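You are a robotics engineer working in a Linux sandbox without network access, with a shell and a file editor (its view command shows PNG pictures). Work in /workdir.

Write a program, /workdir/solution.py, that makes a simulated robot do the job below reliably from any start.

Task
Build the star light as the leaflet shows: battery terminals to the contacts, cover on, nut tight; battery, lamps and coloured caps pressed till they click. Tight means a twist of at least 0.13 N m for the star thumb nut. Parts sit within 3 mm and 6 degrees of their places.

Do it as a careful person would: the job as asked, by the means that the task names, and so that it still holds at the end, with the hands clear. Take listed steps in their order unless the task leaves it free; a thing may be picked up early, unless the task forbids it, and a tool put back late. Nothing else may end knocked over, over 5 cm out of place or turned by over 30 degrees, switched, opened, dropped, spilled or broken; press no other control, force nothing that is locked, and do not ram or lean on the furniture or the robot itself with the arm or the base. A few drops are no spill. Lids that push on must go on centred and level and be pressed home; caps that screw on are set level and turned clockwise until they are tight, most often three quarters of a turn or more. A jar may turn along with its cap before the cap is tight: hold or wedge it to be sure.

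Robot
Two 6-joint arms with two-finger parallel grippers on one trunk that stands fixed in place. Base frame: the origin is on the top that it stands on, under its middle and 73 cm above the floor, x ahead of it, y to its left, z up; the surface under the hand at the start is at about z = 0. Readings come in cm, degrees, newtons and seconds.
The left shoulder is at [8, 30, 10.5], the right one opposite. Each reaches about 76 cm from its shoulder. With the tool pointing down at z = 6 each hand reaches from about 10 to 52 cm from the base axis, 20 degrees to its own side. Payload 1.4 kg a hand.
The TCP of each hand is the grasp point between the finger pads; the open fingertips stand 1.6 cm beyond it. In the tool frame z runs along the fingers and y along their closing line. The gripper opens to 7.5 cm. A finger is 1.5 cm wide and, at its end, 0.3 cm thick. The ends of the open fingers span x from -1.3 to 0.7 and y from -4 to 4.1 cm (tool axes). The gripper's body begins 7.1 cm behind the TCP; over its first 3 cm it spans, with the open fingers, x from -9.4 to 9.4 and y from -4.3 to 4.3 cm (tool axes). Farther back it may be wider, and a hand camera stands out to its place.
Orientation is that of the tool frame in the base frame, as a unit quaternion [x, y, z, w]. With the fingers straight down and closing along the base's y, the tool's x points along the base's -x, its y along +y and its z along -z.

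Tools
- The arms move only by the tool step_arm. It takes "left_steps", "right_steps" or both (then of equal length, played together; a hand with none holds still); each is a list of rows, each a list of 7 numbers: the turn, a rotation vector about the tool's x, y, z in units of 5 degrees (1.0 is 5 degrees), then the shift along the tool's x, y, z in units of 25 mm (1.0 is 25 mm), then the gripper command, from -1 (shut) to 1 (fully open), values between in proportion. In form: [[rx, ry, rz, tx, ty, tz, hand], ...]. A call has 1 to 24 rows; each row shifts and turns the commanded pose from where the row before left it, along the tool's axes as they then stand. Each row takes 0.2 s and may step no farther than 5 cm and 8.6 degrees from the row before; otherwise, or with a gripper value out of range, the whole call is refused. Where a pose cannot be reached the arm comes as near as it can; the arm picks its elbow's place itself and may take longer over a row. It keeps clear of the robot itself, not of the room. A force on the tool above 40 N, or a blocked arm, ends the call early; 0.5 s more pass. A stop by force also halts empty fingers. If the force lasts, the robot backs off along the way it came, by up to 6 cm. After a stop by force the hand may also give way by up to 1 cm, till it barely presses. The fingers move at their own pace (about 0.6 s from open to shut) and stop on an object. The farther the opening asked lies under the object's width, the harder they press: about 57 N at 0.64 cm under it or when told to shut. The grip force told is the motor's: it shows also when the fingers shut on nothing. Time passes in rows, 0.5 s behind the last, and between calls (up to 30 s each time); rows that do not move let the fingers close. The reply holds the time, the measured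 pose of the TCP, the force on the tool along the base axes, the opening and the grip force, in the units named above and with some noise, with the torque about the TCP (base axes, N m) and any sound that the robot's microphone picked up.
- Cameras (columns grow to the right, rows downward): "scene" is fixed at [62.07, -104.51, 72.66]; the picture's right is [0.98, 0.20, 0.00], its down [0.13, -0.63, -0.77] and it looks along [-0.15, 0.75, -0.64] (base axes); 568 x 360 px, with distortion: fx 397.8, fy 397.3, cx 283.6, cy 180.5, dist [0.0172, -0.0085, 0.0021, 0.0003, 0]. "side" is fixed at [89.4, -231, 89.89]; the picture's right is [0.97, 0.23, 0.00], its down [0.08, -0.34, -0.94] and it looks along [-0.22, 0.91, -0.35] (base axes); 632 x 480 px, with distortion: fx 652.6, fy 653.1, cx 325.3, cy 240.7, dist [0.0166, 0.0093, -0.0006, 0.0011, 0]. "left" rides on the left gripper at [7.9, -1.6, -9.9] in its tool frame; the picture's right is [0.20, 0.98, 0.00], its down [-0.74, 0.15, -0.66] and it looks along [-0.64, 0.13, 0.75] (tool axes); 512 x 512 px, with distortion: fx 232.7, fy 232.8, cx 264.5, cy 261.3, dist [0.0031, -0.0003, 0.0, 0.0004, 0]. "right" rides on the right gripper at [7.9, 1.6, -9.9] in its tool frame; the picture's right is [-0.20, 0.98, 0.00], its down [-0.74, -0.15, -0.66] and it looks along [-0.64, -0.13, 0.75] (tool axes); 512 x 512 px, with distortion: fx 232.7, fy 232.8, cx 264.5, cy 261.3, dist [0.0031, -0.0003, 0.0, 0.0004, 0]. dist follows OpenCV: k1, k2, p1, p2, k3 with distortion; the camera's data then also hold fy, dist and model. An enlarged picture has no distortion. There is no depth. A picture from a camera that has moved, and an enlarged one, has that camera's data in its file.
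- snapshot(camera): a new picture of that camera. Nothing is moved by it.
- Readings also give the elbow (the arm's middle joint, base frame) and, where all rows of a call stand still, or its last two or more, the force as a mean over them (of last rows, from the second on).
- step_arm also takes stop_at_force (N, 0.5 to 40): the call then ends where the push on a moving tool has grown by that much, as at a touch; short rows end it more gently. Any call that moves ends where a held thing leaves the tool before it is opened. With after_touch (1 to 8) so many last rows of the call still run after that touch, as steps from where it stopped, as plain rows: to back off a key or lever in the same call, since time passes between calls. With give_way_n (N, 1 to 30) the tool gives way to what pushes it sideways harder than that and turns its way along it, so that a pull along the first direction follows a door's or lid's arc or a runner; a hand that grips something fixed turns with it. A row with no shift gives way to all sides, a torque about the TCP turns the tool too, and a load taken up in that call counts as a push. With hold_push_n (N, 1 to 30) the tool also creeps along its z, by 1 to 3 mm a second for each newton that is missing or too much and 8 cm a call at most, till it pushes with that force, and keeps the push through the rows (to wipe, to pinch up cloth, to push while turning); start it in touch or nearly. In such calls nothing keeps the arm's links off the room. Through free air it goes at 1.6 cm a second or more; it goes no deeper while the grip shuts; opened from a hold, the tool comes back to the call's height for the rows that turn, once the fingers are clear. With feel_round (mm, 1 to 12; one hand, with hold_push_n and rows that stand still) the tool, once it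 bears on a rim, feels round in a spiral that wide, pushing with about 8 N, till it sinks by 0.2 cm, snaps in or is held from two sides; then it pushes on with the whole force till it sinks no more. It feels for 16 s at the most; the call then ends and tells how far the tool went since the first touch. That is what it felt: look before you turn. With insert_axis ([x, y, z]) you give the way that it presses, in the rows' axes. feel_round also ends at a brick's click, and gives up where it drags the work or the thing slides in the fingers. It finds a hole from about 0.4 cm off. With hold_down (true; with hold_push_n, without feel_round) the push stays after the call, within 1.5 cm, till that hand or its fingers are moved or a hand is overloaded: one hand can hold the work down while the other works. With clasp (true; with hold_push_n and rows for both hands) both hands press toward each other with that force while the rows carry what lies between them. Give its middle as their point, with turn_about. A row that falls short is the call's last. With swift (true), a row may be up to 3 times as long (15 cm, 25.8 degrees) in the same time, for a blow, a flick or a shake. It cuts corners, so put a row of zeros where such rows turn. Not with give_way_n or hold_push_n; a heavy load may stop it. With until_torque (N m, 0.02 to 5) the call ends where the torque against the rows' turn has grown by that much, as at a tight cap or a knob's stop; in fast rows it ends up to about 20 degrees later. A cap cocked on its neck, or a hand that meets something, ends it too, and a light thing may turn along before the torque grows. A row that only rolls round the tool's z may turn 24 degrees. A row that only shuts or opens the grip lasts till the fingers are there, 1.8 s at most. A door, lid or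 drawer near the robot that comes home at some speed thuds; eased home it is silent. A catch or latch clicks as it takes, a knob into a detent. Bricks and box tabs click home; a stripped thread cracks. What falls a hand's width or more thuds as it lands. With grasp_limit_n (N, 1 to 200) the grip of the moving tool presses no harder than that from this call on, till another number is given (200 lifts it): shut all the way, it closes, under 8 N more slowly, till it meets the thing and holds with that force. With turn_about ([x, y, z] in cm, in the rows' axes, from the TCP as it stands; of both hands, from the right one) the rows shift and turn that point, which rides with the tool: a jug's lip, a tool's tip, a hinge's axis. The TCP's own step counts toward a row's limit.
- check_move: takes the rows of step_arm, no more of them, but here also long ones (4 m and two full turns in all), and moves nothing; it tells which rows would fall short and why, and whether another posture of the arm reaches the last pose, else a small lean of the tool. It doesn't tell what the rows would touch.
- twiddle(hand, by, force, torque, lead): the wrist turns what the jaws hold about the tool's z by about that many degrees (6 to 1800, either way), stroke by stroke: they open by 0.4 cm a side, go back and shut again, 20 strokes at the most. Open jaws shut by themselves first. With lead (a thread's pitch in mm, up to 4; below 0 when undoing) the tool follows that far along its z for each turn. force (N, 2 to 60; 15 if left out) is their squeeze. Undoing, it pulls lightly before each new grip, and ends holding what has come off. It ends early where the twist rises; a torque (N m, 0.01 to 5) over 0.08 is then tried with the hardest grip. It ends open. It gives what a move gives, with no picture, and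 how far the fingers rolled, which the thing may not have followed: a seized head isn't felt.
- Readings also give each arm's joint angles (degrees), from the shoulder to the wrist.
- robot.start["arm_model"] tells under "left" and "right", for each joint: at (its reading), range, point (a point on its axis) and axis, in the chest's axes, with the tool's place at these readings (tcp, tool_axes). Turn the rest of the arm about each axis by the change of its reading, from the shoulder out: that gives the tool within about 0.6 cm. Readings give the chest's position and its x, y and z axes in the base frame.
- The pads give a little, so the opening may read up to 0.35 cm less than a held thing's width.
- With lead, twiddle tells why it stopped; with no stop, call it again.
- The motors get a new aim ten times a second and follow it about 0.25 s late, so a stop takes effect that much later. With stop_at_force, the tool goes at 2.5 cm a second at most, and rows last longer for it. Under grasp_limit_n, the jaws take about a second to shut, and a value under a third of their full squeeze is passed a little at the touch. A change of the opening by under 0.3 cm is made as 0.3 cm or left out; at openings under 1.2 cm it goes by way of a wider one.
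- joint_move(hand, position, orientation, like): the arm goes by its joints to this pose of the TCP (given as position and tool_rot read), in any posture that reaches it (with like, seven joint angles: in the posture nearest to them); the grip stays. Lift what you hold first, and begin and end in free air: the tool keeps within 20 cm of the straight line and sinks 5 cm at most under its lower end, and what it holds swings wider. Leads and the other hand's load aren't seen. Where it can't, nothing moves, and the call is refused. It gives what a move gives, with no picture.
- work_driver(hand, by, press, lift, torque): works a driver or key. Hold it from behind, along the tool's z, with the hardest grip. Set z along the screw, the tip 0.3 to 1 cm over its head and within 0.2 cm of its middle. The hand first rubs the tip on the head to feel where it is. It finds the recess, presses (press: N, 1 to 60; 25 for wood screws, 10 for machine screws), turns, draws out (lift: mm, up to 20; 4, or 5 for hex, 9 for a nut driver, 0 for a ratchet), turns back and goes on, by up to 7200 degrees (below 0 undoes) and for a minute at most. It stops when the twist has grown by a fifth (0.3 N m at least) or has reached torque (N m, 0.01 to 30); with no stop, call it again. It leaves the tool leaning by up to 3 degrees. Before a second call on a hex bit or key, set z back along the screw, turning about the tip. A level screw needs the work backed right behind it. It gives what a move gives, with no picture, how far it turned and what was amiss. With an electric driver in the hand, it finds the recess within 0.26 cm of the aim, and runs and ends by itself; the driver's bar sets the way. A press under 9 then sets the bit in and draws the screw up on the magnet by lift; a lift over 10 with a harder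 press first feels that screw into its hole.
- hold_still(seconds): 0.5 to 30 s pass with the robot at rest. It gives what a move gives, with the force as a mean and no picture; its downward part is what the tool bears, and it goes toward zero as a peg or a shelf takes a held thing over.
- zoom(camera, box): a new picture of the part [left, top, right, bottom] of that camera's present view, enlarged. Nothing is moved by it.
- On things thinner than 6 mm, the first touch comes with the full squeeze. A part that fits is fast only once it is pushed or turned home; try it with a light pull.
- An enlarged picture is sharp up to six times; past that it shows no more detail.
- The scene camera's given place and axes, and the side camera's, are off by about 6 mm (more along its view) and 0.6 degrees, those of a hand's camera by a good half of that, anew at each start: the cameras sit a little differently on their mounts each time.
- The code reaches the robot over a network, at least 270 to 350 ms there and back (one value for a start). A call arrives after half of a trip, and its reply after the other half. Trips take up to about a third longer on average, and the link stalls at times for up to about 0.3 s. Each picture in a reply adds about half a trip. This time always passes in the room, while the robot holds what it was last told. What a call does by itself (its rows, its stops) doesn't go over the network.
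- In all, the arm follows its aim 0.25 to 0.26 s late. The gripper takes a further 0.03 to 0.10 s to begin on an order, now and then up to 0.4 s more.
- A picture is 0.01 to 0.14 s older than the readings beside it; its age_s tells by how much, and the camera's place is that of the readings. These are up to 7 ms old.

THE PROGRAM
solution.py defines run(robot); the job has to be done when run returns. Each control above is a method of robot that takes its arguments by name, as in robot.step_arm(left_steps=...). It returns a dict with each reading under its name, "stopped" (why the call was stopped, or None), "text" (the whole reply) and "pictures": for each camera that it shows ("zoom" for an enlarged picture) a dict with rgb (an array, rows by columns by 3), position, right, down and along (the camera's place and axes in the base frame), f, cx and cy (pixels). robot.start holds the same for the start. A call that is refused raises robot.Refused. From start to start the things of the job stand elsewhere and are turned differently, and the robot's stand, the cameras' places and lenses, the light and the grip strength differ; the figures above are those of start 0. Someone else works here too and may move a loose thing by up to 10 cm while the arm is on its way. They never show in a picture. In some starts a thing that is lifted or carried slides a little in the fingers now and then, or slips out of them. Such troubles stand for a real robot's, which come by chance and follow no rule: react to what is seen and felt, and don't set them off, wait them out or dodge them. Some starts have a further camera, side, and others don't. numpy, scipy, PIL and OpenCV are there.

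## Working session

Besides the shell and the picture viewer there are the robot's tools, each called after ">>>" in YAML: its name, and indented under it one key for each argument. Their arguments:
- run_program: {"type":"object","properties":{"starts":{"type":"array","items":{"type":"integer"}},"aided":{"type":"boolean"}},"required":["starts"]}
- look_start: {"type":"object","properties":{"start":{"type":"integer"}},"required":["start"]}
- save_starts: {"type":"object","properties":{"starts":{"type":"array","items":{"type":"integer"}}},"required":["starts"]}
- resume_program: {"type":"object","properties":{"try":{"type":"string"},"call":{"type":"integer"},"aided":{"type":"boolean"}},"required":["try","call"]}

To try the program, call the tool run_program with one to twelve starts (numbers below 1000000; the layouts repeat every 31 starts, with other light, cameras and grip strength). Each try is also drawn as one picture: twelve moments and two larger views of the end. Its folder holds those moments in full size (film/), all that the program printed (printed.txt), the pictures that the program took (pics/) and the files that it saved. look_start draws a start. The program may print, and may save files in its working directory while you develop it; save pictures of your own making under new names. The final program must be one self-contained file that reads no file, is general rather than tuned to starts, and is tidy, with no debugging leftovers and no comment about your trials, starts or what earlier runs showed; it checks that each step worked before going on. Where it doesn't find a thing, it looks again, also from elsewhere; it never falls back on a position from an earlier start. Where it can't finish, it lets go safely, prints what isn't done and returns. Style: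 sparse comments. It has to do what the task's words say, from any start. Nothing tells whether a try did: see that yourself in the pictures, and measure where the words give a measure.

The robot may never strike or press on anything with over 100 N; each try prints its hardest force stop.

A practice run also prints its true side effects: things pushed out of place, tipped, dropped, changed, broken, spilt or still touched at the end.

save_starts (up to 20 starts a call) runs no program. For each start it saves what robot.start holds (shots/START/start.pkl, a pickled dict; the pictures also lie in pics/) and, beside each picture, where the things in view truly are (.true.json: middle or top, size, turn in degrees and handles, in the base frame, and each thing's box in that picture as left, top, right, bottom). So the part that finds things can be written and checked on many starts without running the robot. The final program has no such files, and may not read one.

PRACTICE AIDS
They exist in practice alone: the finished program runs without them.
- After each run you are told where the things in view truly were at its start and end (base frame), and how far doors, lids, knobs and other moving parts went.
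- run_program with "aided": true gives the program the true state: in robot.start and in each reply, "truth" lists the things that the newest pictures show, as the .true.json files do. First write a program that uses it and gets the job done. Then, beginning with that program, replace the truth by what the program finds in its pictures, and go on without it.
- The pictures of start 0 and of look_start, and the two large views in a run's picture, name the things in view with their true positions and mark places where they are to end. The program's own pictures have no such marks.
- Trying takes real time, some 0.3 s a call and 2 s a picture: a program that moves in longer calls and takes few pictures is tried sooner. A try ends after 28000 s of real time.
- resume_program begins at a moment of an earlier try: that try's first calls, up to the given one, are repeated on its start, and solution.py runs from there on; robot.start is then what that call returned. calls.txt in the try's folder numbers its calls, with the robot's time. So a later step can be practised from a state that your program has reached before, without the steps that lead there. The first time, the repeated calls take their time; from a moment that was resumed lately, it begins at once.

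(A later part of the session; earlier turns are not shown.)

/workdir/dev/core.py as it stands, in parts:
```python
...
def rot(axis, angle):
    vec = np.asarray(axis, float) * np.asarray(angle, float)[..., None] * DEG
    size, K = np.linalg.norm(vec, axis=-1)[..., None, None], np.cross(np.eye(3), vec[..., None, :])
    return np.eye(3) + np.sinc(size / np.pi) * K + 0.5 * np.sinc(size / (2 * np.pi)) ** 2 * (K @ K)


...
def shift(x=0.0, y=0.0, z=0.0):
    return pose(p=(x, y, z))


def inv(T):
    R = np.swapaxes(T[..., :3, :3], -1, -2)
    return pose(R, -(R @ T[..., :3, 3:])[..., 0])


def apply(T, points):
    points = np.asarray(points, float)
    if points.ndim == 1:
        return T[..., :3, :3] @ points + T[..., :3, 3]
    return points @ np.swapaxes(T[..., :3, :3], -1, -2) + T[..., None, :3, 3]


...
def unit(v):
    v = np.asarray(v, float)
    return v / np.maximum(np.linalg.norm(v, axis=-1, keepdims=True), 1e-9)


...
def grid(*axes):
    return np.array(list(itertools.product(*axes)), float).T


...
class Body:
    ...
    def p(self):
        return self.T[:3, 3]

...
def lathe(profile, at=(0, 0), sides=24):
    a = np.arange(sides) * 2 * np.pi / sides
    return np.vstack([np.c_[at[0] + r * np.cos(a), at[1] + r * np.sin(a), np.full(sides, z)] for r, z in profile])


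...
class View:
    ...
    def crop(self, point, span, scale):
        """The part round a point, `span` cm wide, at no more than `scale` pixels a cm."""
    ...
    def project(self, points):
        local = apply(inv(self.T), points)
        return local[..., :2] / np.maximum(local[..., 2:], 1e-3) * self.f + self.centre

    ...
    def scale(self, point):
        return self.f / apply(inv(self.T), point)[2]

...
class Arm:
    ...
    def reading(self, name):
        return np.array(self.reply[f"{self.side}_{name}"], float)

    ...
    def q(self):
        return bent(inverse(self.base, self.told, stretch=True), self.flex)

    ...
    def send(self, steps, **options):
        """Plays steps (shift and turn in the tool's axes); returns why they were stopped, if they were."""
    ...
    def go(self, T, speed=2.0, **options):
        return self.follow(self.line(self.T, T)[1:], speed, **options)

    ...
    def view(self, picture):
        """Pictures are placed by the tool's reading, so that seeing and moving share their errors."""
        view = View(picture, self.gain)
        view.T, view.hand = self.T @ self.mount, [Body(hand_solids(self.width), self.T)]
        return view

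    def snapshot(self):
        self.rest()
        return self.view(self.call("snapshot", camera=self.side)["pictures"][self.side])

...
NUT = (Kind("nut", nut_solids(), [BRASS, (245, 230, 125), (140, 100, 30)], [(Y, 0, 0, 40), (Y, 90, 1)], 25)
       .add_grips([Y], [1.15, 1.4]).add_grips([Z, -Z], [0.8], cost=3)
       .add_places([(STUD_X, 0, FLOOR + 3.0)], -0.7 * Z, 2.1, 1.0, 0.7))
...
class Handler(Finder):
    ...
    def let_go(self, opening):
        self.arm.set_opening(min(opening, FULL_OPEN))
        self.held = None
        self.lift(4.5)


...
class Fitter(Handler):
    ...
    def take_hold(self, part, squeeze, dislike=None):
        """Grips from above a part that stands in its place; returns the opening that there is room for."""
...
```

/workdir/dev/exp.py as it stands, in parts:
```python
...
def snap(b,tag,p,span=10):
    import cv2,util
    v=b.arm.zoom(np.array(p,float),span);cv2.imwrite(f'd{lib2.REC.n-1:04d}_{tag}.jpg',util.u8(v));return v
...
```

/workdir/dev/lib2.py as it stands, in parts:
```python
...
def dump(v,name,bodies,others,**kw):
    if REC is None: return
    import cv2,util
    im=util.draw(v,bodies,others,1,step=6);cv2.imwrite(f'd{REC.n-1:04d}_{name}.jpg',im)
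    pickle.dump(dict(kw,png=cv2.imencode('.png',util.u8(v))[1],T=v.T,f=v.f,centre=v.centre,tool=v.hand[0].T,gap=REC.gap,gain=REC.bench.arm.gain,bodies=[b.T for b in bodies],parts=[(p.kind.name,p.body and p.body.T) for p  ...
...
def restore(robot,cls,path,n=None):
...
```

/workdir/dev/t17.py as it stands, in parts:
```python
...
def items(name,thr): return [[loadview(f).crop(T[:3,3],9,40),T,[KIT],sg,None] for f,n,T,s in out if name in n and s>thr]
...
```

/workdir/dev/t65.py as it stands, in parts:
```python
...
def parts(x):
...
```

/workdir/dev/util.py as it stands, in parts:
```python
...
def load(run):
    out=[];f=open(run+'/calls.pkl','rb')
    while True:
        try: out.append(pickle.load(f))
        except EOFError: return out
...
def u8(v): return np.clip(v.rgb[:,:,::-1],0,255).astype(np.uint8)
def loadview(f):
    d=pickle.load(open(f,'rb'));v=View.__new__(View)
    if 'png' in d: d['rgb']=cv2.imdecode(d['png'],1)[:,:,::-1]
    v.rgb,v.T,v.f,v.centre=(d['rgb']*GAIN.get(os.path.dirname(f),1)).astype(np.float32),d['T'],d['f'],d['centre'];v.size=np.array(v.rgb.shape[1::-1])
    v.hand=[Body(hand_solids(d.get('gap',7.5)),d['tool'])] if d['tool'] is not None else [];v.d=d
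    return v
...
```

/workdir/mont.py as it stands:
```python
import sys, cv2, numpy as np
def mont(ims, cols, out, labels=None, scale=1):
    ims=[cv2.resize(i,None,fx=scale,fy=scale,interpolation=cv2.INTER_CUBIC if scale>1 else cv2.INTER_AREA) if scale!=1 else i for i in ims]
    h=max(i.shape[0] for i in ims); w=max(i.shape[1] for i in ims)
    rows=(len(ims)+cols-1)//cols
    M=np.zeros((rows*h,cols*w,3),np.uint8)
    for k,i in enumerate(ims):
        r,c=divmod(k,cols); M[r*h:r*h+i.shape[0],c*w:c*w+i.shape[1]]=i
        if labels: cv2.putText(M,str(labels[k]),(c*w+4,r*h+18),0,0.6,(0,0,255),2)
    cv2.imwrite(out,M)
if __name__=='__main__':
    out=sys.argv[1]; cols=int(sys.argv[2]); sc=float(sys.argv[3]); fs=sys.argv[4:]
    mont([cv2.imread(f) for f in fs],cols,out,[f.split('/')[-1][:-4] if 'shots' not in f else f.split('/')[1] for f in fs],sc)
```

```bash
cd /workdir && ./L 055_start639 "CHOOSE nut" 170 | grep -v "lower\|fingers\| dip " | head -48; ls runs | grep -E "start(19|50|81|112|143|174|205|236|267|298|329|360|391|422|453|484|515|546|577|608|639)$"
```

```text
[106 227s] CHOOSE nut [16.84]
[111 238s] confirm nut 0.46 0.49 [-0.02 0.06 0.23 0.02 0.43 0.01] [-35.35 -10.31 1.11] [-1. -0.01 -0. ]
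[111 238s] plan nut 16.5 open 3.96 width 2.36 False tool z [-0.64 -0.01 -0.77] y [ 0.01 -1. -0. ] [ 0.5 0.23 0.24 9.58 -39.22 -3.5 ]
[116 250s] at grip [ 0.02 -0.01 0.03] [-0.3 -0.28 -0.05] [-0.3 -0.7 1.9]
[117 252s] closed 2.16 2.36 22.1 [-0.09 -0.02 -0.09]
[118 254s] set down nut 6.5 [-22. -10. 1.61] [0. 0. 1.] [ 0.5 -0.04 -0.87] [-0.34 0.06 0.94]
[123 265s] CHECKPOINT ['cover']
[123 265s] CHOOSE nut [1.11]
[127 268s] confirm lamp 0.56 0.55 [-0.26 -0.06 0.15 0.02 -1.14 -0.08] [-33.64 -3.11 1.61] [-1. -0.01 -0. ]
[128 268s] confirm lamp 0.37 0.41 [ 0.07 -0.07 -0.14 -0.19 0.17 0.17] [-34.65 2.26 1.11] [-0.88 0.01 -0.47]
[129 268s] confirm nut 0.77 0.77 [-0.37 -0.03 0. 0.01 0.14 0.02] [-22.36 -9.91 1.61] [-0. 0. 1.]
[129 268s] plan nut 1.0 open 3.96 width 2.36 True tool z [-0.01 0. -1. ] y [-0.5 -0.87 0. ] [-0.37 0.1 -0. -0.12 -0.33 -0.04]
[135 286s] at grip [-0.01 -0.05 0.11] [ 0.51 0.62 -0.13] [ 0.5 -0.3 1.6]
[136 288s] closed 2.31 2.36 22.1 [ 0.01 -0.07 -0.01]
[137 289s] CHECKPOINT ['cover']
[137 289s] bring nut [1.08 4.19] [ 0.01 -0. -1. ]
[141 294s] in hand nut 0.31 0.51 [-0.07 0.03 0.02 0.04 -0.24 -0.02] at [-0.12 0.03 1.12]
[141 294s] or 0.34 0.52 [-0.06 0.03 0.03 2.3 -3.71 1.17]
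[143 294s] sight 0.76 784 [-0.08 0.03 -0.09 -0.34 0.03 0.04]
[149 304s] STOP step_arm stopped in row 5 (right hand): the force on the tool changed by as much as was asked; the commanded pose now lies on the row's line, as far along
[149 304s] dipped [ 0.01 -0.14 0.98] 0.98 [-5.7 -1.4 -1.8]
[150 307s] sunk [ 0.12 -0.09 0.42] 0.46 [-0.2 -0.2 1.6]
[153 317s] stroke [-0.25 0.19 -0.14] [-0.01 -0.02 0.06] 2.18 96.07729856207973
[159 328s] sight 0.74 895 [-0.04 0.07 -0.06 -0.26 -0.02 -0.04]
[160 330s] regrip [-0.13 -0.11 -0.05]
[163 337s] STOP step_arm stopped in row 7 (right hand): the torque grew by the amount asked; the commanded pose is now the measured one
[163 337s] stroke [ 0.02 -0.03 -0.25] [ 0.06 -0.09 -0.04] 2.21 -64.86640496771318
[164 338s] twist [ 0.16 -0.03 0.25] 2.18 -65.49008751717174
[165 340s] twist [0.09 0.02 0.39] 2.18 -63.50574020109472
[170 344s] sight 0.71 680 [ 0.03 -0.04 -0.05 -0.45 0.09 -0.23]
[170 344s] sits nut 0.6 0.71 [ 0.07 -0.01 0.02 1.17 0.28 0.51]
[170 344s] CHECKPOINT ['nut']
[170 344s] CHOOSE lamp [ 1.85 4.15 8.66 11.75 1.79]
[174 353s] confirm lamp 0.68 0.73 [ 0.16 -0.27 -0.01 0.14 -0.1 -0. ] [-26.8 15.72 1.53] [-1. -0. 0.]
[174 353s] plan lamp 1.2 open 3.17 width 1.57 True tool z [ 0.05 0.7 -0.71] y [-1. 0.08 0. ] [-0.02 0.29 0.02 0.06 0.24 0.06]
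[180 369s] at grip [ 0. -0.03 0.08] [ 0.18 0.06 -0.2 ] [-0.2 0.5 2.4]
[181 371s] closed 1.4 1.57 30.0 [ 0.03 -0.08 -0.03]
[182 373s] CHECKPOINT ['nut']
[182 373s] bring lamp [ inf 3.75 -0.02 3.01 1.12 3.23 -0.08 2.92 -0.05 2.65] [ 0.7 -0.12 -0.71]
[186 381s] in hand lamp 0.31 0.51 [ 0.05 0.02 0.03 -0.08 0.32 -0.02] at [-0.12 0.02 1.31]
[188 381s] sight 0.86 739 [ 0.07 0. -0.12 -0.59 -0. -0.08]
[193 389s] sink 0.6 [0.03 0.06 0.8 ] 0.85 [-0.9 -0.4 2.2]
[194 391s] dipped [ 0.07 -0.04 0.23] 0.27 [1.2 5. 1.4]
[195 393s] sunk [ 0.09 -0.08 0.15] 0.36 [-3.6 4.7 7.8]
[197 396s] CHECKPOINT ['nut']
[201 401s] sight 0.81 864 [ 0.08 0.01 -0.14 -0.22 -0.01 -0.23]
[201 401s] sits lamp 0.77 0.85 [ 0.02 -0. 0.16 -0.46 -0.05 0.18]
[206 409s] at grip [-0.04 -0.02 0.09] [-0.37 0.17 0.28] [0.3 0.5 2. ]
008_start19
045_start174
055_start639
```

```bash
cd /workdir && cat > solution.py <<'E'
import sys; sys.path.insert(0,'/workdir/dev')
from exp import *
def tr(b,tag):
    r=b.robot.snapshot(camera='right');t=r.get('truth')
    if isinstance(t,dict): t=sum((v for v in t.values() if isinstance(v,list)),[])
    print(tag,[{k:v for k,v in x.items() if k not in('box','size')} for x in t if 'nut' in x['name'] or 'cover' in x['name']],b.arm.reading('ft_force'),b.arm.reading('torque'),b.arm.width)
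def run(robot):
    b=restore(robot,Builder,'/workdir/runs/055_start639/cp170.pkl');nut=b.parts[2];arm=b.arm
    tr(b,'start')
    b.take_hold(nut,NUT.squeeze,unwound);tr(b,'held')
    T=arm.T
    for k in range(6):
        arm.send([(0,0,0,0,0,3)]+[(0,)*6]*2,hold_push_n=6);print('twist',arm.reading('torque'),arm.q[5].round(1),arm.width)
    tr(b,'turned')
    arm.send([(0,0,0,0,0,-6)]+[(0,)*6]*2)
    arm.go(shift(z=1.2)@arm.T,0.3,stop_at_force=10);tr(b,'pulled');snap(b,'pulled',nut.body.p,10)
    print(arm.T[:3,3]-T[:3,3])
    b.let_go(4);tr(b,'end')
E
```

```text
(no output)
```

>>> resume_program:
  try: "055_start639"
  call: 170
  aided: true

```text
start 639: the program ran to its end; ended at 380 s after 28 calls; force stops 0; side effects: none; picture: runs/058_start639/film.png
truly, at the start (base frame, cm): star battery cover middle [27.4, -0.3, 2.1], turned 95.0 degrees; block battery middle [15.9, -6.7, 1.8], turned 80.0 degrees; star thumb nut middle [10.2, -0.5, 1.1], turned 45.0 degrees; push-in lamp middle [25.7, 8.5, 1.7], turned -23.0 degrees; red lamp cap middle [60.7, -43.0, 2.8], turned 28.0 degrees; push-in lamp middle [34.6, 11.9, 1.7], turned -49.0 degrees; green lamp cap middle [60.1, -28.7, 2.8], turned -79.0 degrees; push-in lamp middle [12.6, -17.5, 0.8], turned -151.0 degrees; yellow lamp cap middle [56.6, -52.1, 2.8], turned -64.0 degrees; push-in lamp middle [16.4, 3.2, 1.7], turned -142.0 degrees; blue lamp cap middle [74.4, -36.9, 2.3], turned 3.0 degrees; push-in lamp middle [19.5, 7.9, 1.1], turned 127.0 degrees; pink lamp cap middle [50.7, -39.9, 2.8], turned 61.0 degrees; kraft party bag middle [45.8, 22.6, 5.9]; star light case middle [43.6, -17.2, 3.3], turned -45.0 degrees; star light kit board middle [43.3, -17.5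, 1.1], turned -45.0 degrees
truly, at the end (base frame, cm): star battery cover middle [42.4, -18.2, 3.7], turned -46.0 degrees; block battery middle [41.9, -17.7, 3.4], turned -45.0 degrees; star thumb nut middle [44.5, -20.3, 5.5], turned -86.0 degrees; push-in lamp middle [25.7, 8.5, 1.7], turned -23.0 degrees; red lamp cap middle [60.7, -43.0, 2.8], turned 28.0 degrees; push-in lamp middle [34.6, 11.9, 1.7], turned -49.0 degrees; green lamp cap middle [60.1, -28.7, 2.8], turned -79.0 degrees; push-in lamp middle [12.6, -17.5, 0.8], turned -151.0 degrees; yellow lamp cap middle [56.6, -52.1, 2.8], turned -64.0 degrees; push-in lamp middle [16.4, 3.2, 1.7], turned -142.0 degrees; blue lamp cap middle [74.4, -36.9, 2.3], turned 3.0 degrees; push-in lamp middle [19.6, 8.0, 1.0], turned 101.0 degrees; pink lamp cap middle [50.7, -39.9, 2.8], turned 61.0 degrees; star light case middle [43.6, -17.2, 3.3], turned -45.0 degrees; star light kit board middle [43.3, -17.5, 1.1], turned -45.0 degrees; favour box middle [10.5, 58.1, 3.3], turned 50.0 degrees
start [{'name': 'star battery cover', 'centre': [42.4, -18.2, 3.7], 'yaw': -47.0, 'tilt': 0, 'foot_top_z': [2.5, 4.8]}, {'name': 'star thumb nut', 'centre': [44.5, -20.3, 5.5], 'yaw': -69.0, 'tilt': 180, 'foot_top_z': [4.8, 6.2]}] [3.5 1.  0.1] [ 0.   -0.04  0.02] 3.98
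held [{'name': 'star battery cover', 'centre': [42.4, -18.2, 3.6], 'yaw': -47.0, 'tilt': 0, 'foot_top_z': [2.5, 4.8]}, {'name': 'star thumb nut', 'centre': [44.4, -20.3, 5.5], 'yaw': -70.0, 'tilt': 180, 'foot_top_z': [4.8, 6.2]}] [-3.  -1.1  0.6] [-0.01  0.03 -0.04] 2.29
twist [0.02 0.02 0.07] -93.4 2.29
twist [0.05 0.   0.09] -90.3 2.29
twist [0.03 0.1  0.12] -87.7 2.29
twist [ 0.09 -0.11  0.12] -84.5 2.29
twist [0.03 0.02 0.19] -81.7 2.29
twist [0.05 0.02 0.14] -78.8 2.29
turned [{'name': 'star battery cover', 'centre': [42.4, -18.2, 3.6], 'yaw': -46.0, 'tilt': 0, 'foot_top_z': [2.5, 4.8]}, {'name': 'star thumb nut', 'centre': [44.4, -20.3, 5.5], 'yaw': -86.0, 'tilt': 180, 'foot_top_z': [4.8, 6.2]}] [ 3.7  2.1 12.4] [0.05 0.02 0.14] 2.29
pulled [{'name': 'star battery cover', 'centre': [42.5, -18.2, 3.7], 'yaw': -46.0, 'tilt': 0, 'foot_top_z': [2.5, 4.8]}, {'name': 'star thumb nut', 'centre': [44.5, -20.2, 6.1], 'yaw': -86.0, 'tilt': 179, 'foot_top_z': [5.4, 6.8]}] [-6.  -2.1 -1.8] [-0.04 -0.03 -0.06] 2.29
[0.07 0.06 0.4 ]
end [{'name': 'star battery cover', 'centre': [42.4, -18.2, 3.7], 'yaw': -46.0, 'tilt': 0, 'foot_top_z': [2.5, 4.8]}, {'name': 'star thumb nut', 'centre': [44.5, -20.3, 5.5], 'yaw': -86.0, 'tilt': 180, 'foot_top_z': [4.8, 6.2]}] [ 0.5 -0.5 -2.4] [-0.01 -0.08 -0.03] 3.98
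```

```bash
cd /workdir; cat > dev/t89.py <<'E'
from util import *
ims=[];names=[]
for f in sys.argv[1:]:
    v=loadview(f);T=v.d['bodies'][0];c=v.crop(T[:3,3],3.6,200);ims.append(cv2.resize(u8(c),(300,300),interpolation=cv2.INTER_CUBIC));names.append(f.split('/')[-2][4:]+f.split('/')[-1][1:5])
mont(ims,4,'/workdir/m.png',names,1)
E
python3 dev/t89.py runs/057_start708/d0109_confirm.pkl runs/057_start708/d0126_confirm.pkl runs/057_start708/d0145_confirm.pkl runs/057_start708/d0194_sits.pkl runs/055_start639/d0111_confirm.pkl runs/055_start639/d0129_confirm.pkl runs/055_start639/d0141_hand.pkl runs/055_start639/d0170_sits.pkl $(for r in 055_start620 055_start623; do for f in $(grep "confirm nut\|sits nut" runs/$r/log.txt | sed 's/^\[\([0-9]*\) .*\] \(confirm\|sits\) nut.*/\1 \2/' | awk '{printf "d%04d_%s.pkl\n",$1,$2}' | sed -n '1p;$p'); do echo runs/$r/$f; done; done)
```

```text
(no output)
```

View /workdir/m.png

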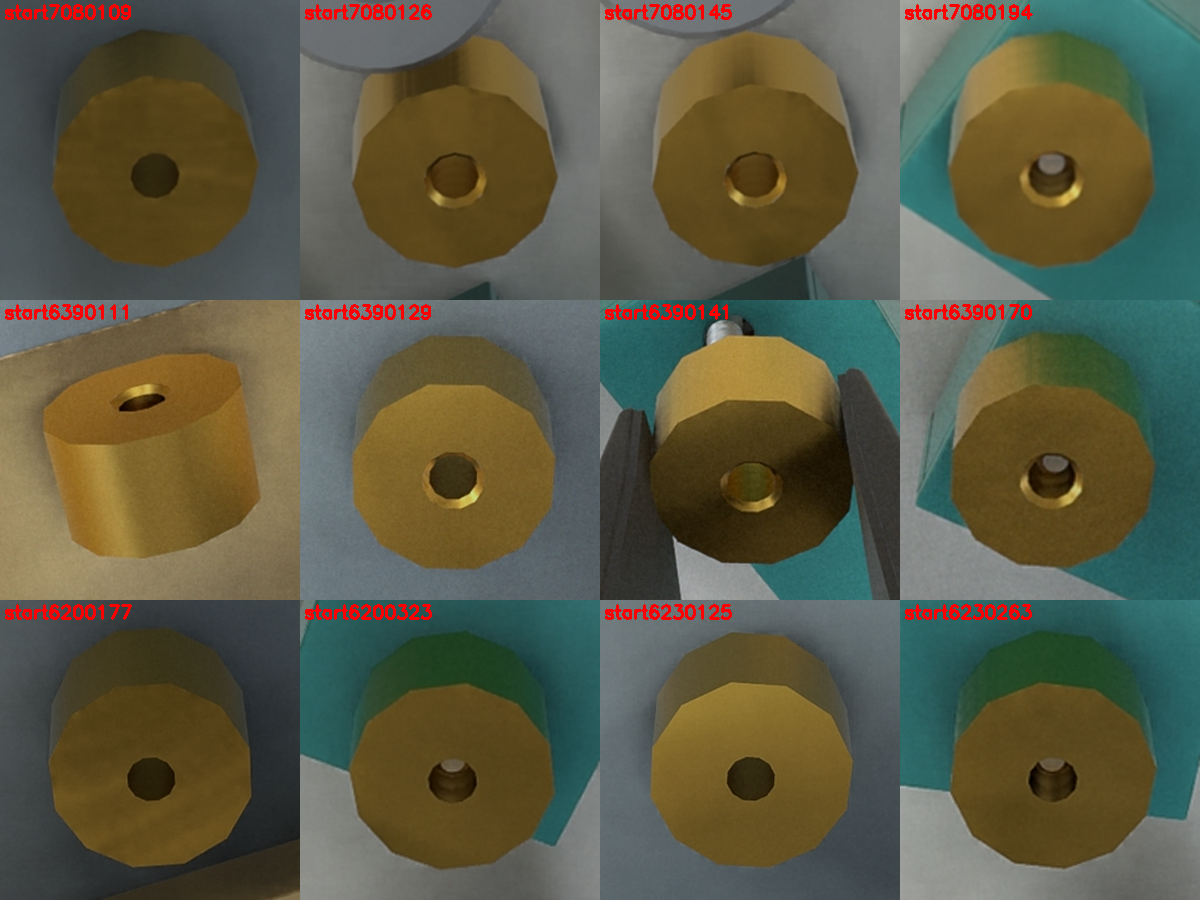

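```bash
cd /workdir && cat > dev/t90.py <<'E'
from util import *
from multiprocessing import Pool
import re
def collect():
    items=[]
    for lg in sorted(glob.glob('/workdir/runs/0[4-9]*_start*/log.txt')):
        run=os.path.dirname(lg)
        for l in open(lg):
            m=re.match(r'\[(\d+) \d+s\] (confirm nut|in hand nut|sits nut|cand nut .*\] nut)',l)
            if m:
                f=f"{run}/d{int(m[1]):04d}_{ {'co':'confirm','in':'hand','si':'sits','ca':'found'}[m[2][:2]]}.pkl"
                if os.path.exists(f): items.append(f)
    return items
def score(T,view,r0=0.325,r1=0.44):
    face=np.sign((view.T[:3,3]-T[:3,3])@T[:3,2]);cos=abs(unit(view.T[:3,3]-T[:3,3])@T[:3,2])
    middles=np.c_[grid(*[np.arange(-0.15,0.16,0.015)]*2).T,np.full(441,0.7*face)]
    ring=lathe([(1,0)])
    grey=view.rgb[...,:2].mean(-1)
    a,b=(np.log(4+cv2.remap(grey,np.float32(view.project(apply(T,middles[:,None]+r*ring))),None,cv2.INTER_LINEAR,borderMode=cv2.BORDER_REPLICATE)) for r in (r0,r1))
    i=np.log(4+cv2.remap(grey,np.float32(view.project(apply(T,middles[:,None]+0.22*ring))),None,cv2.INTER_LINEAR,borderMode=cv2.BORDER_REPLICATE))
    k=np.abs(a-b).mean(1).argmin()
    return np.abs(a-b).mean(1).min(),np.abs(i-b).mean(1)[k],cos,view.scale(T[:3,3]),middles[k,:2]
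def one(f):
    v=loadview(f);T=v.d['bodies'][0]
    return f,score(T,v),score(T,v.crop(T[:3,3],7,40))[0],T[2,2]
if __name__=='__main__':
    with Pool(4) as p: R=p.map(one,collect())
    pickle.dump(R,open('/workdir/dev/nuts.pkl','wb'))
    R.sort(key=lambda r:-r[1][0]);print(len(R))
    for f,s,low,z in R[:42]: print(f[14:-4],np.round(s[:4],3),s[4],round(low,3),round(z,2))
    print(np.percentile([r[1][0] for r in R[42:]],[0,10,50,90,100]).round(3),np.percentile([r[2] for r in R[42:]],[0,10,50,90,100]).round(3))
E
cd dev; python3 t90.py
```

```text
273
057_start707/d0308_sits [ 0.17  0.63  0.9  46.83] [ 0.06 -0.05] 0.158 1.0
055_start639/d0170_sits [ 0.16  0.68  0.89 46.81] [ 0.06 -0.05] 0.157 1.0
057_start708/d0194_sits [ 0.14  0.53  0.89 46.44] [ 0.04 -0.08] 0.134 1.0
058_start639/d0175_sits [ 0.12  0.53  0.9  47.21] [ 0.07 -0.  ] 0.117 1.0
046_start228/d0134_confirm [ 0.12  1.12  0.97 67.17] [0.03 0.01] 0.117 1.0
055_start639/d0141_hand [ 0.12  0.25  0.83 66.58] [-0.15  0.13] 0.124 1.0
055_start639/d0129_confirm [ 0.11  0.73  0.9  66.6 ] [ 0.04 -0.  ] 0.089 1.0
057_start707/d0263_confirm [ 0.1   0.16  0.88 67.52] [-0.12 -0.15] 0.095 1.0
057_start708/d0145_confirm [ 0.09  0.16  0.89 67.12] [0.13 0.15] 0.088 1.0
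057_start708/d0126_confirm [ 0.09  0.17  0.89 66.35] [0.15 0.15] 0.089 1.0
057_start707/d0274_hand [ 0.09  0.42  0.8  66.84] [ 0.1  -0.15] 0.091 1.0
043_start113/d0025_found [ 0.09  1.2   0.85 61.81] [-0.03  0.04] 0.089 1.0
055_start639/d0111_confirm [ 0.08  0.3   0.4  66.54] [0.15 0.13] 0.083 -0.0
057_start707/d0259_found [ 0.08  0.15  0.9  64.81] [0.15 0.15] 0.074 1.0
057_start708/d0158_hand [ 0.07  0.24  0.82 66.69] [0.13 0.15] 0.069 1.0
044_start128/d0132_hand [ 0.07  0.39  0.81 66.5 ] [-0.    0.03] 0.065 1.0
057_start708/d0122_found [ 0.07  0.14  0.94 61.46] [-0.15  0.15] 0.07 1.0
057_start708/d0141_found [ 0.06  0.17  0.9  73.54] [-0.11  0.15] 0.063 1.0
054_start516/d0135_hand [ 0.06  0.31  0.82 66.61] [0.01 0.01] 0.047 1.0
055_start629/d0157_hand [ 0.06  0.39  0.82 65.82] [-0.03 -0.  ] 0.041 1.0
054_start502/d0046_found [ 0.06  1.13  0.99 52.97] [-0.03 -0.  ] 0.049 1.0
054_start507/d0173_hand [ 0.06  0.27  0.81 66.18] [0.01 0.06] 0.048 1.0
055_start632/d0142_hand [ 0.05  0.28  0.82 66.9 ] [0.01 0.04] 0.05 1.0
046_start228/d0160_hand [ 0.05  0.2   0.81 65.84] [-0.02 -0.09] 0.041 1.0
054_start502/d0138_hand [ 0.05  0.23  0.81 66.77] [0.04 0.04] 0.045 1.0
046_start244/d0129_hand [ 0.05  0.26  0.82 66.72] [ 0.01 -0.03] 0.038 1.0
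044_start133/d0143_hand [ 0.05  0.38  0.82 66.36] [-0.02 -0.03] 0.041 1.0
046_start231/d0131_hand [ 0.04  0.11  0.82 66.52] [0.15 0.09] 0.043 1.0
044_start126/d0125_hand [ 0.04  0.4   0.82 66.16] [ 0.04 -0.02] 0.043 1.0
055_start624/d0132_hand [ 0.04  0.3   0.82 66.18] [ 0.04 -0.  ] 0.041 1.0
044_start134/d0125_hand [ 0.04  0.29  0.81 66.16] [0.04 0.01] 0.034 1.0
044_start125/d0129_hand [ 0.04  0.44  0.81 66.17] [0.03 0.01] 0.042 1.0
054_start520/d0141_hand [ 0.04  0.21  0.81 66.91] [0.01 0.03] 0.033 1.0
044_start130/d0143_hand [ 0.04  0.29  0.8  66.04] [-0.   -0.03] 0.041 1.0
057_start715/d0126_found [ 0.04  0.81  0.55 50.3 ] [-0.11 -0.  ] 0.046 0.0
046_start219/d0123_hand [ 0.04  0.25  0.82 66.22] [ 0.01 -0.  ] 0.037 1.0
044_start127/d0121_hand [ 0.04  0.57  0.81 66.67] [-0.    0.01] 0.041 1.0
056_start638/d0199_hand [ 0.04  0.23  0.81 66.54] [0.04 0.01] 0.042 1.0
057_start713/d0193_hand [ 0.04  0.27  0.84 66.67] [0.01 0.01] 0.046 1.0
055_start639/d0027_found [ 0.04  0.83  0.45 43.81] [-0.15 -0.05] 0.039 0.01
054_start513/d0353_sits [ 0.04  0.5   0.88 46.25] [ 0.03 -0.02] 0.04 1.0
054_start503/d0260_sits [ 0.04  0.58  0.87 46.83] [ 0.01 -0.  ] 0.034 1.0
[0.   0.01 0.01 0.03 0.04] [0.   0.01 0.01 0.03 0.04]
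```

```bash
cd /workdir && python3 - <<'E'
import sys;sys.path.insert(0,'dev')
from util import *
R=pickle.load(open('dev/nuts.pkl','rb'));R.sort(key=lambda r:-r[1][0]);ims=[];names=[]
for f,*_ in [R[k] for k in (4,5,7,8,10,11,12,13,14,15,17,18,19,20,21,22,23,24,27,34,39,26,29,30)]:
    v=loadview(f);T=v.d['bodies'][0];face=np.sign((v.T[:3,3]-T[:3,3])@T[:3,2]);c=v.crop(apply(T,0.7*face*Z),1.8,200);ims.append(cv2.resize(u8(c),(200,200),interpolation=cv2.INTER_CUBIC));names.append(f.split('/')[-2][9:]+' '+f.split('/')[-1][1:8])
mont(ims,6,'/workdir/m.png',names,1)
E
```

```text
(no output)
```

View /workdir/m.png

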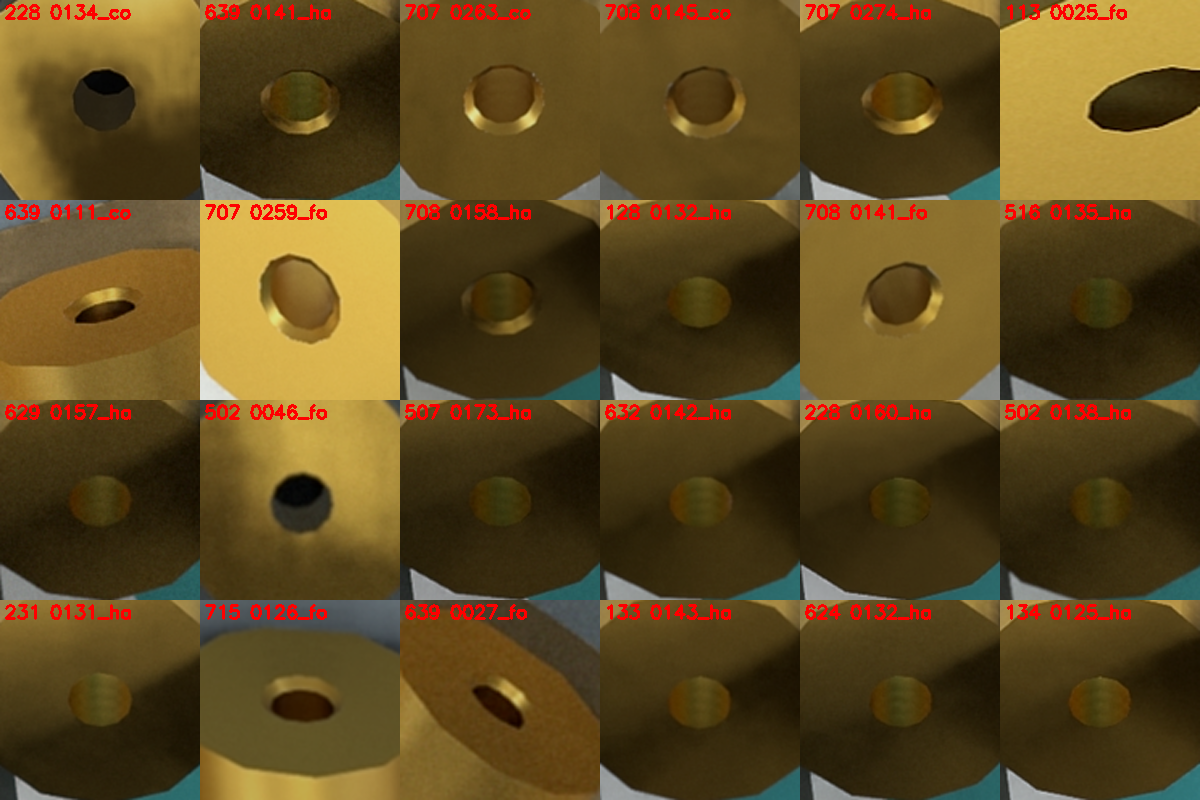

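```bash
cd /workdir && cat > dev/t91.py <<'E'
from util import *
from multiprocessing import Pool
from t90 import collect
def score(T,view):
    eye=apply(inv(T),view.T[:3,3]);face=np.sign(eye[2])
    arc=rot(Z,np.arange(-80,81,10))@unit(-eye*(1,1,0))
    middles=np.c_[grid(*[np.arange(-0.2,0.21,0.02)]*2).T,np.full(441,0.7*face)][:,None]
    light=np.log(8+view.rgb[...,:2].mean(-1))
    bore,ring,flat=(cv2.remap(light,np.float32(view.project(apply(T,middles+r*arc-face*d*Z))),None,cv2.INTER_LINEAR,borderMode=cv2.BORDER_REPLICATE) for r,d in ((0.275,0.25),(0.32,0.045),(0.46,0)))
    s=np.clip(ring-np.maximum(bore,flat),-0.1,0.4).mean(1)
    return s.max(),abs(unit(eye)[2]),view.scale(T[:3,3]),middles[s.argmax(),0,:2]
def one(f):
    v=loadview(f);T=v.d['bodies'][0]
    return f,score(T,v),score(T,v.crop(T[:3,3],7,40))[0],score(T,v.crop(T[:3,3],7,30))[0],T[2,2]
if __name__=='__main__':
    with Pool(4) as p: R=p.map(one,collect())
    R.sort(key=lambda r:-r[1][0]);print(len(R));n=30
    for f,s,low,l2,z in R[:n]: print(f[14:-4],np.round(s[:3],3),s[3],round(low,3),round(l2,3),round(z,2))
    print(*[np.percentile(x,[0,10,50,90,100])*100 for x in ([r[1][0] for r in R[n:]],[r[2] for r in R[n:]],[r[3] for r in R[n:]])])
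    print([(f[14:-4],np.round(s[:2],2)) for f,s,_,_,z in R[n:] if abs(z)<0.8])
E
cd dev; python3 t91.py
```

```text
273
057_start707/d0308_sits [ 0.37  0.9  46.83] [-0.02  0.04] 0.366 0.361 1.0
058_start639/d0175_sits [ 0.35  0.9  47.21] [-0.02  0.04] 0.349 0.347 1.0
057_start708/d0194_sits [ 0.34  0.89 46.44] [-0.02  0.02] 0.34 0.337 1.0
055_start639/d0170_sits [ 0.33  0.89 46.81] [-0.    0.02] 0.332 0.33 1.0
057_start715/d0148_confirm [ 0.33  0.44 66.97] [ 0.14 -0.  ] 0.321 0.314 0.0
057_start708/d0145_confirm [ 0.32  0.89 67.12] [-0.02  0.06] 0.316 0.316 1.0
057_start707/d0263_confirm [ 0.31  0.88 67.52] [ 0.02 -0.02] 0.31 0.309 1.0
057_start708/d0126_confirm [ 0.29  0.89 66.35] [-0.    0.06] 0.29 0.286 1.0
055_start639/d0129_confirm [ 0.26  0.9  66.6 ] [-0.08 -0.  ] 0.261 0.259 1.0
057_start715/d0131_confirm [ 0.26  0.45 66.38] [ 0.1  -0.02] 0.252 0.248 0.01
057_start715/d0126_found [ 0.26  0.55 50.3 ] [ 0.12 -0.02] 0.255 0.255 0.0
057_start707/d0274_hand [ 0.25  0.8  66.84] [ 0.04 -0.08] 0.246 0.242 1.0
055_start639/d0141_hand [ 0.2   0.83 66.58] [-0.06  0.02] 0.188 0.181 1.0
057_start708/d0158_hand [ 0.18  0.82 66.69] [0.04 0.08] 0.176 0.172 1.0
043_start119/d0050_found [ 0.18  0.96 55.62] [ 0.02 -0.04] 0.184 0.194 1.0
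055_start639/d0027_found [ 0.17  0.45 43.81] [0.08 0.16] 0.169 0.168 0.01
055_start639/d0111_confirm [ 0.16  0.4  66.54] [ 0.06 -0.16] 0.153 0.149 -0.0
054_start502/d0046_found [ 0.15  0.99 52.97] [ 0.04 -0.  ] 0.143 0.139 1.0
057_start708/d0141_found [ 0.1   0.9  73.54] [-0.    0.06] 0.092 0.09 1.0
057_start708/d0122_found [ 0.09  0.94 61.46] [-0.02  0.08] 0.085 0.082 1.0
054_start233/d0026_found [ 0.07  0.89 46.4 ] [ 0.16 -0.2 ] 0.072 0.071 1.0
046_start228/d0134_confirm [ 0.05  0.97 67.17] [-0. -0.] 0.05 0.043 1.0
054_start498/d0127_confirm [ 0.04  0.9  66.22] [0.12 0.04] 0.046 0.041 1.0
054_start510/d0250_sits [ 0.04  0.89 46.35] [ 0.12 -0.  ] 0.042 0.041 1.0
046_start223/d0312_sits [ 0.04  0.88 46.58] [ 0.16 -0.  ] 0.04 0.039 1.0
054_start511/d0285_sits [ 0.04  0.88 46.5 ] [0.12 0.06] 0.037 0.037 1.0
055_start623/d0263_sits [ 0.04  0.89 46.14] [-0. -0.] 0.037 0.033 1.0
046_start219/d0250_sits [ 0.04  0.88 46.87] [0.14 0.02] 0.036 0.033 1.0
055_start630/d0319_sits [ 0.04  0.88 46.8 ] [0.06 0.04] 0.037 0.033 1.0
043_start113/d0025_found [ 0.04  0.85 61.81] [-0.2 -0.2] 0.033 0.039 1.0
[-3.75 -0.84  0.99  2.52  3.58] [-4.16 -1.5   0.62  2.    3.39] [-4.65 -1.74  0.47  1.84  3.36]
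[]
```

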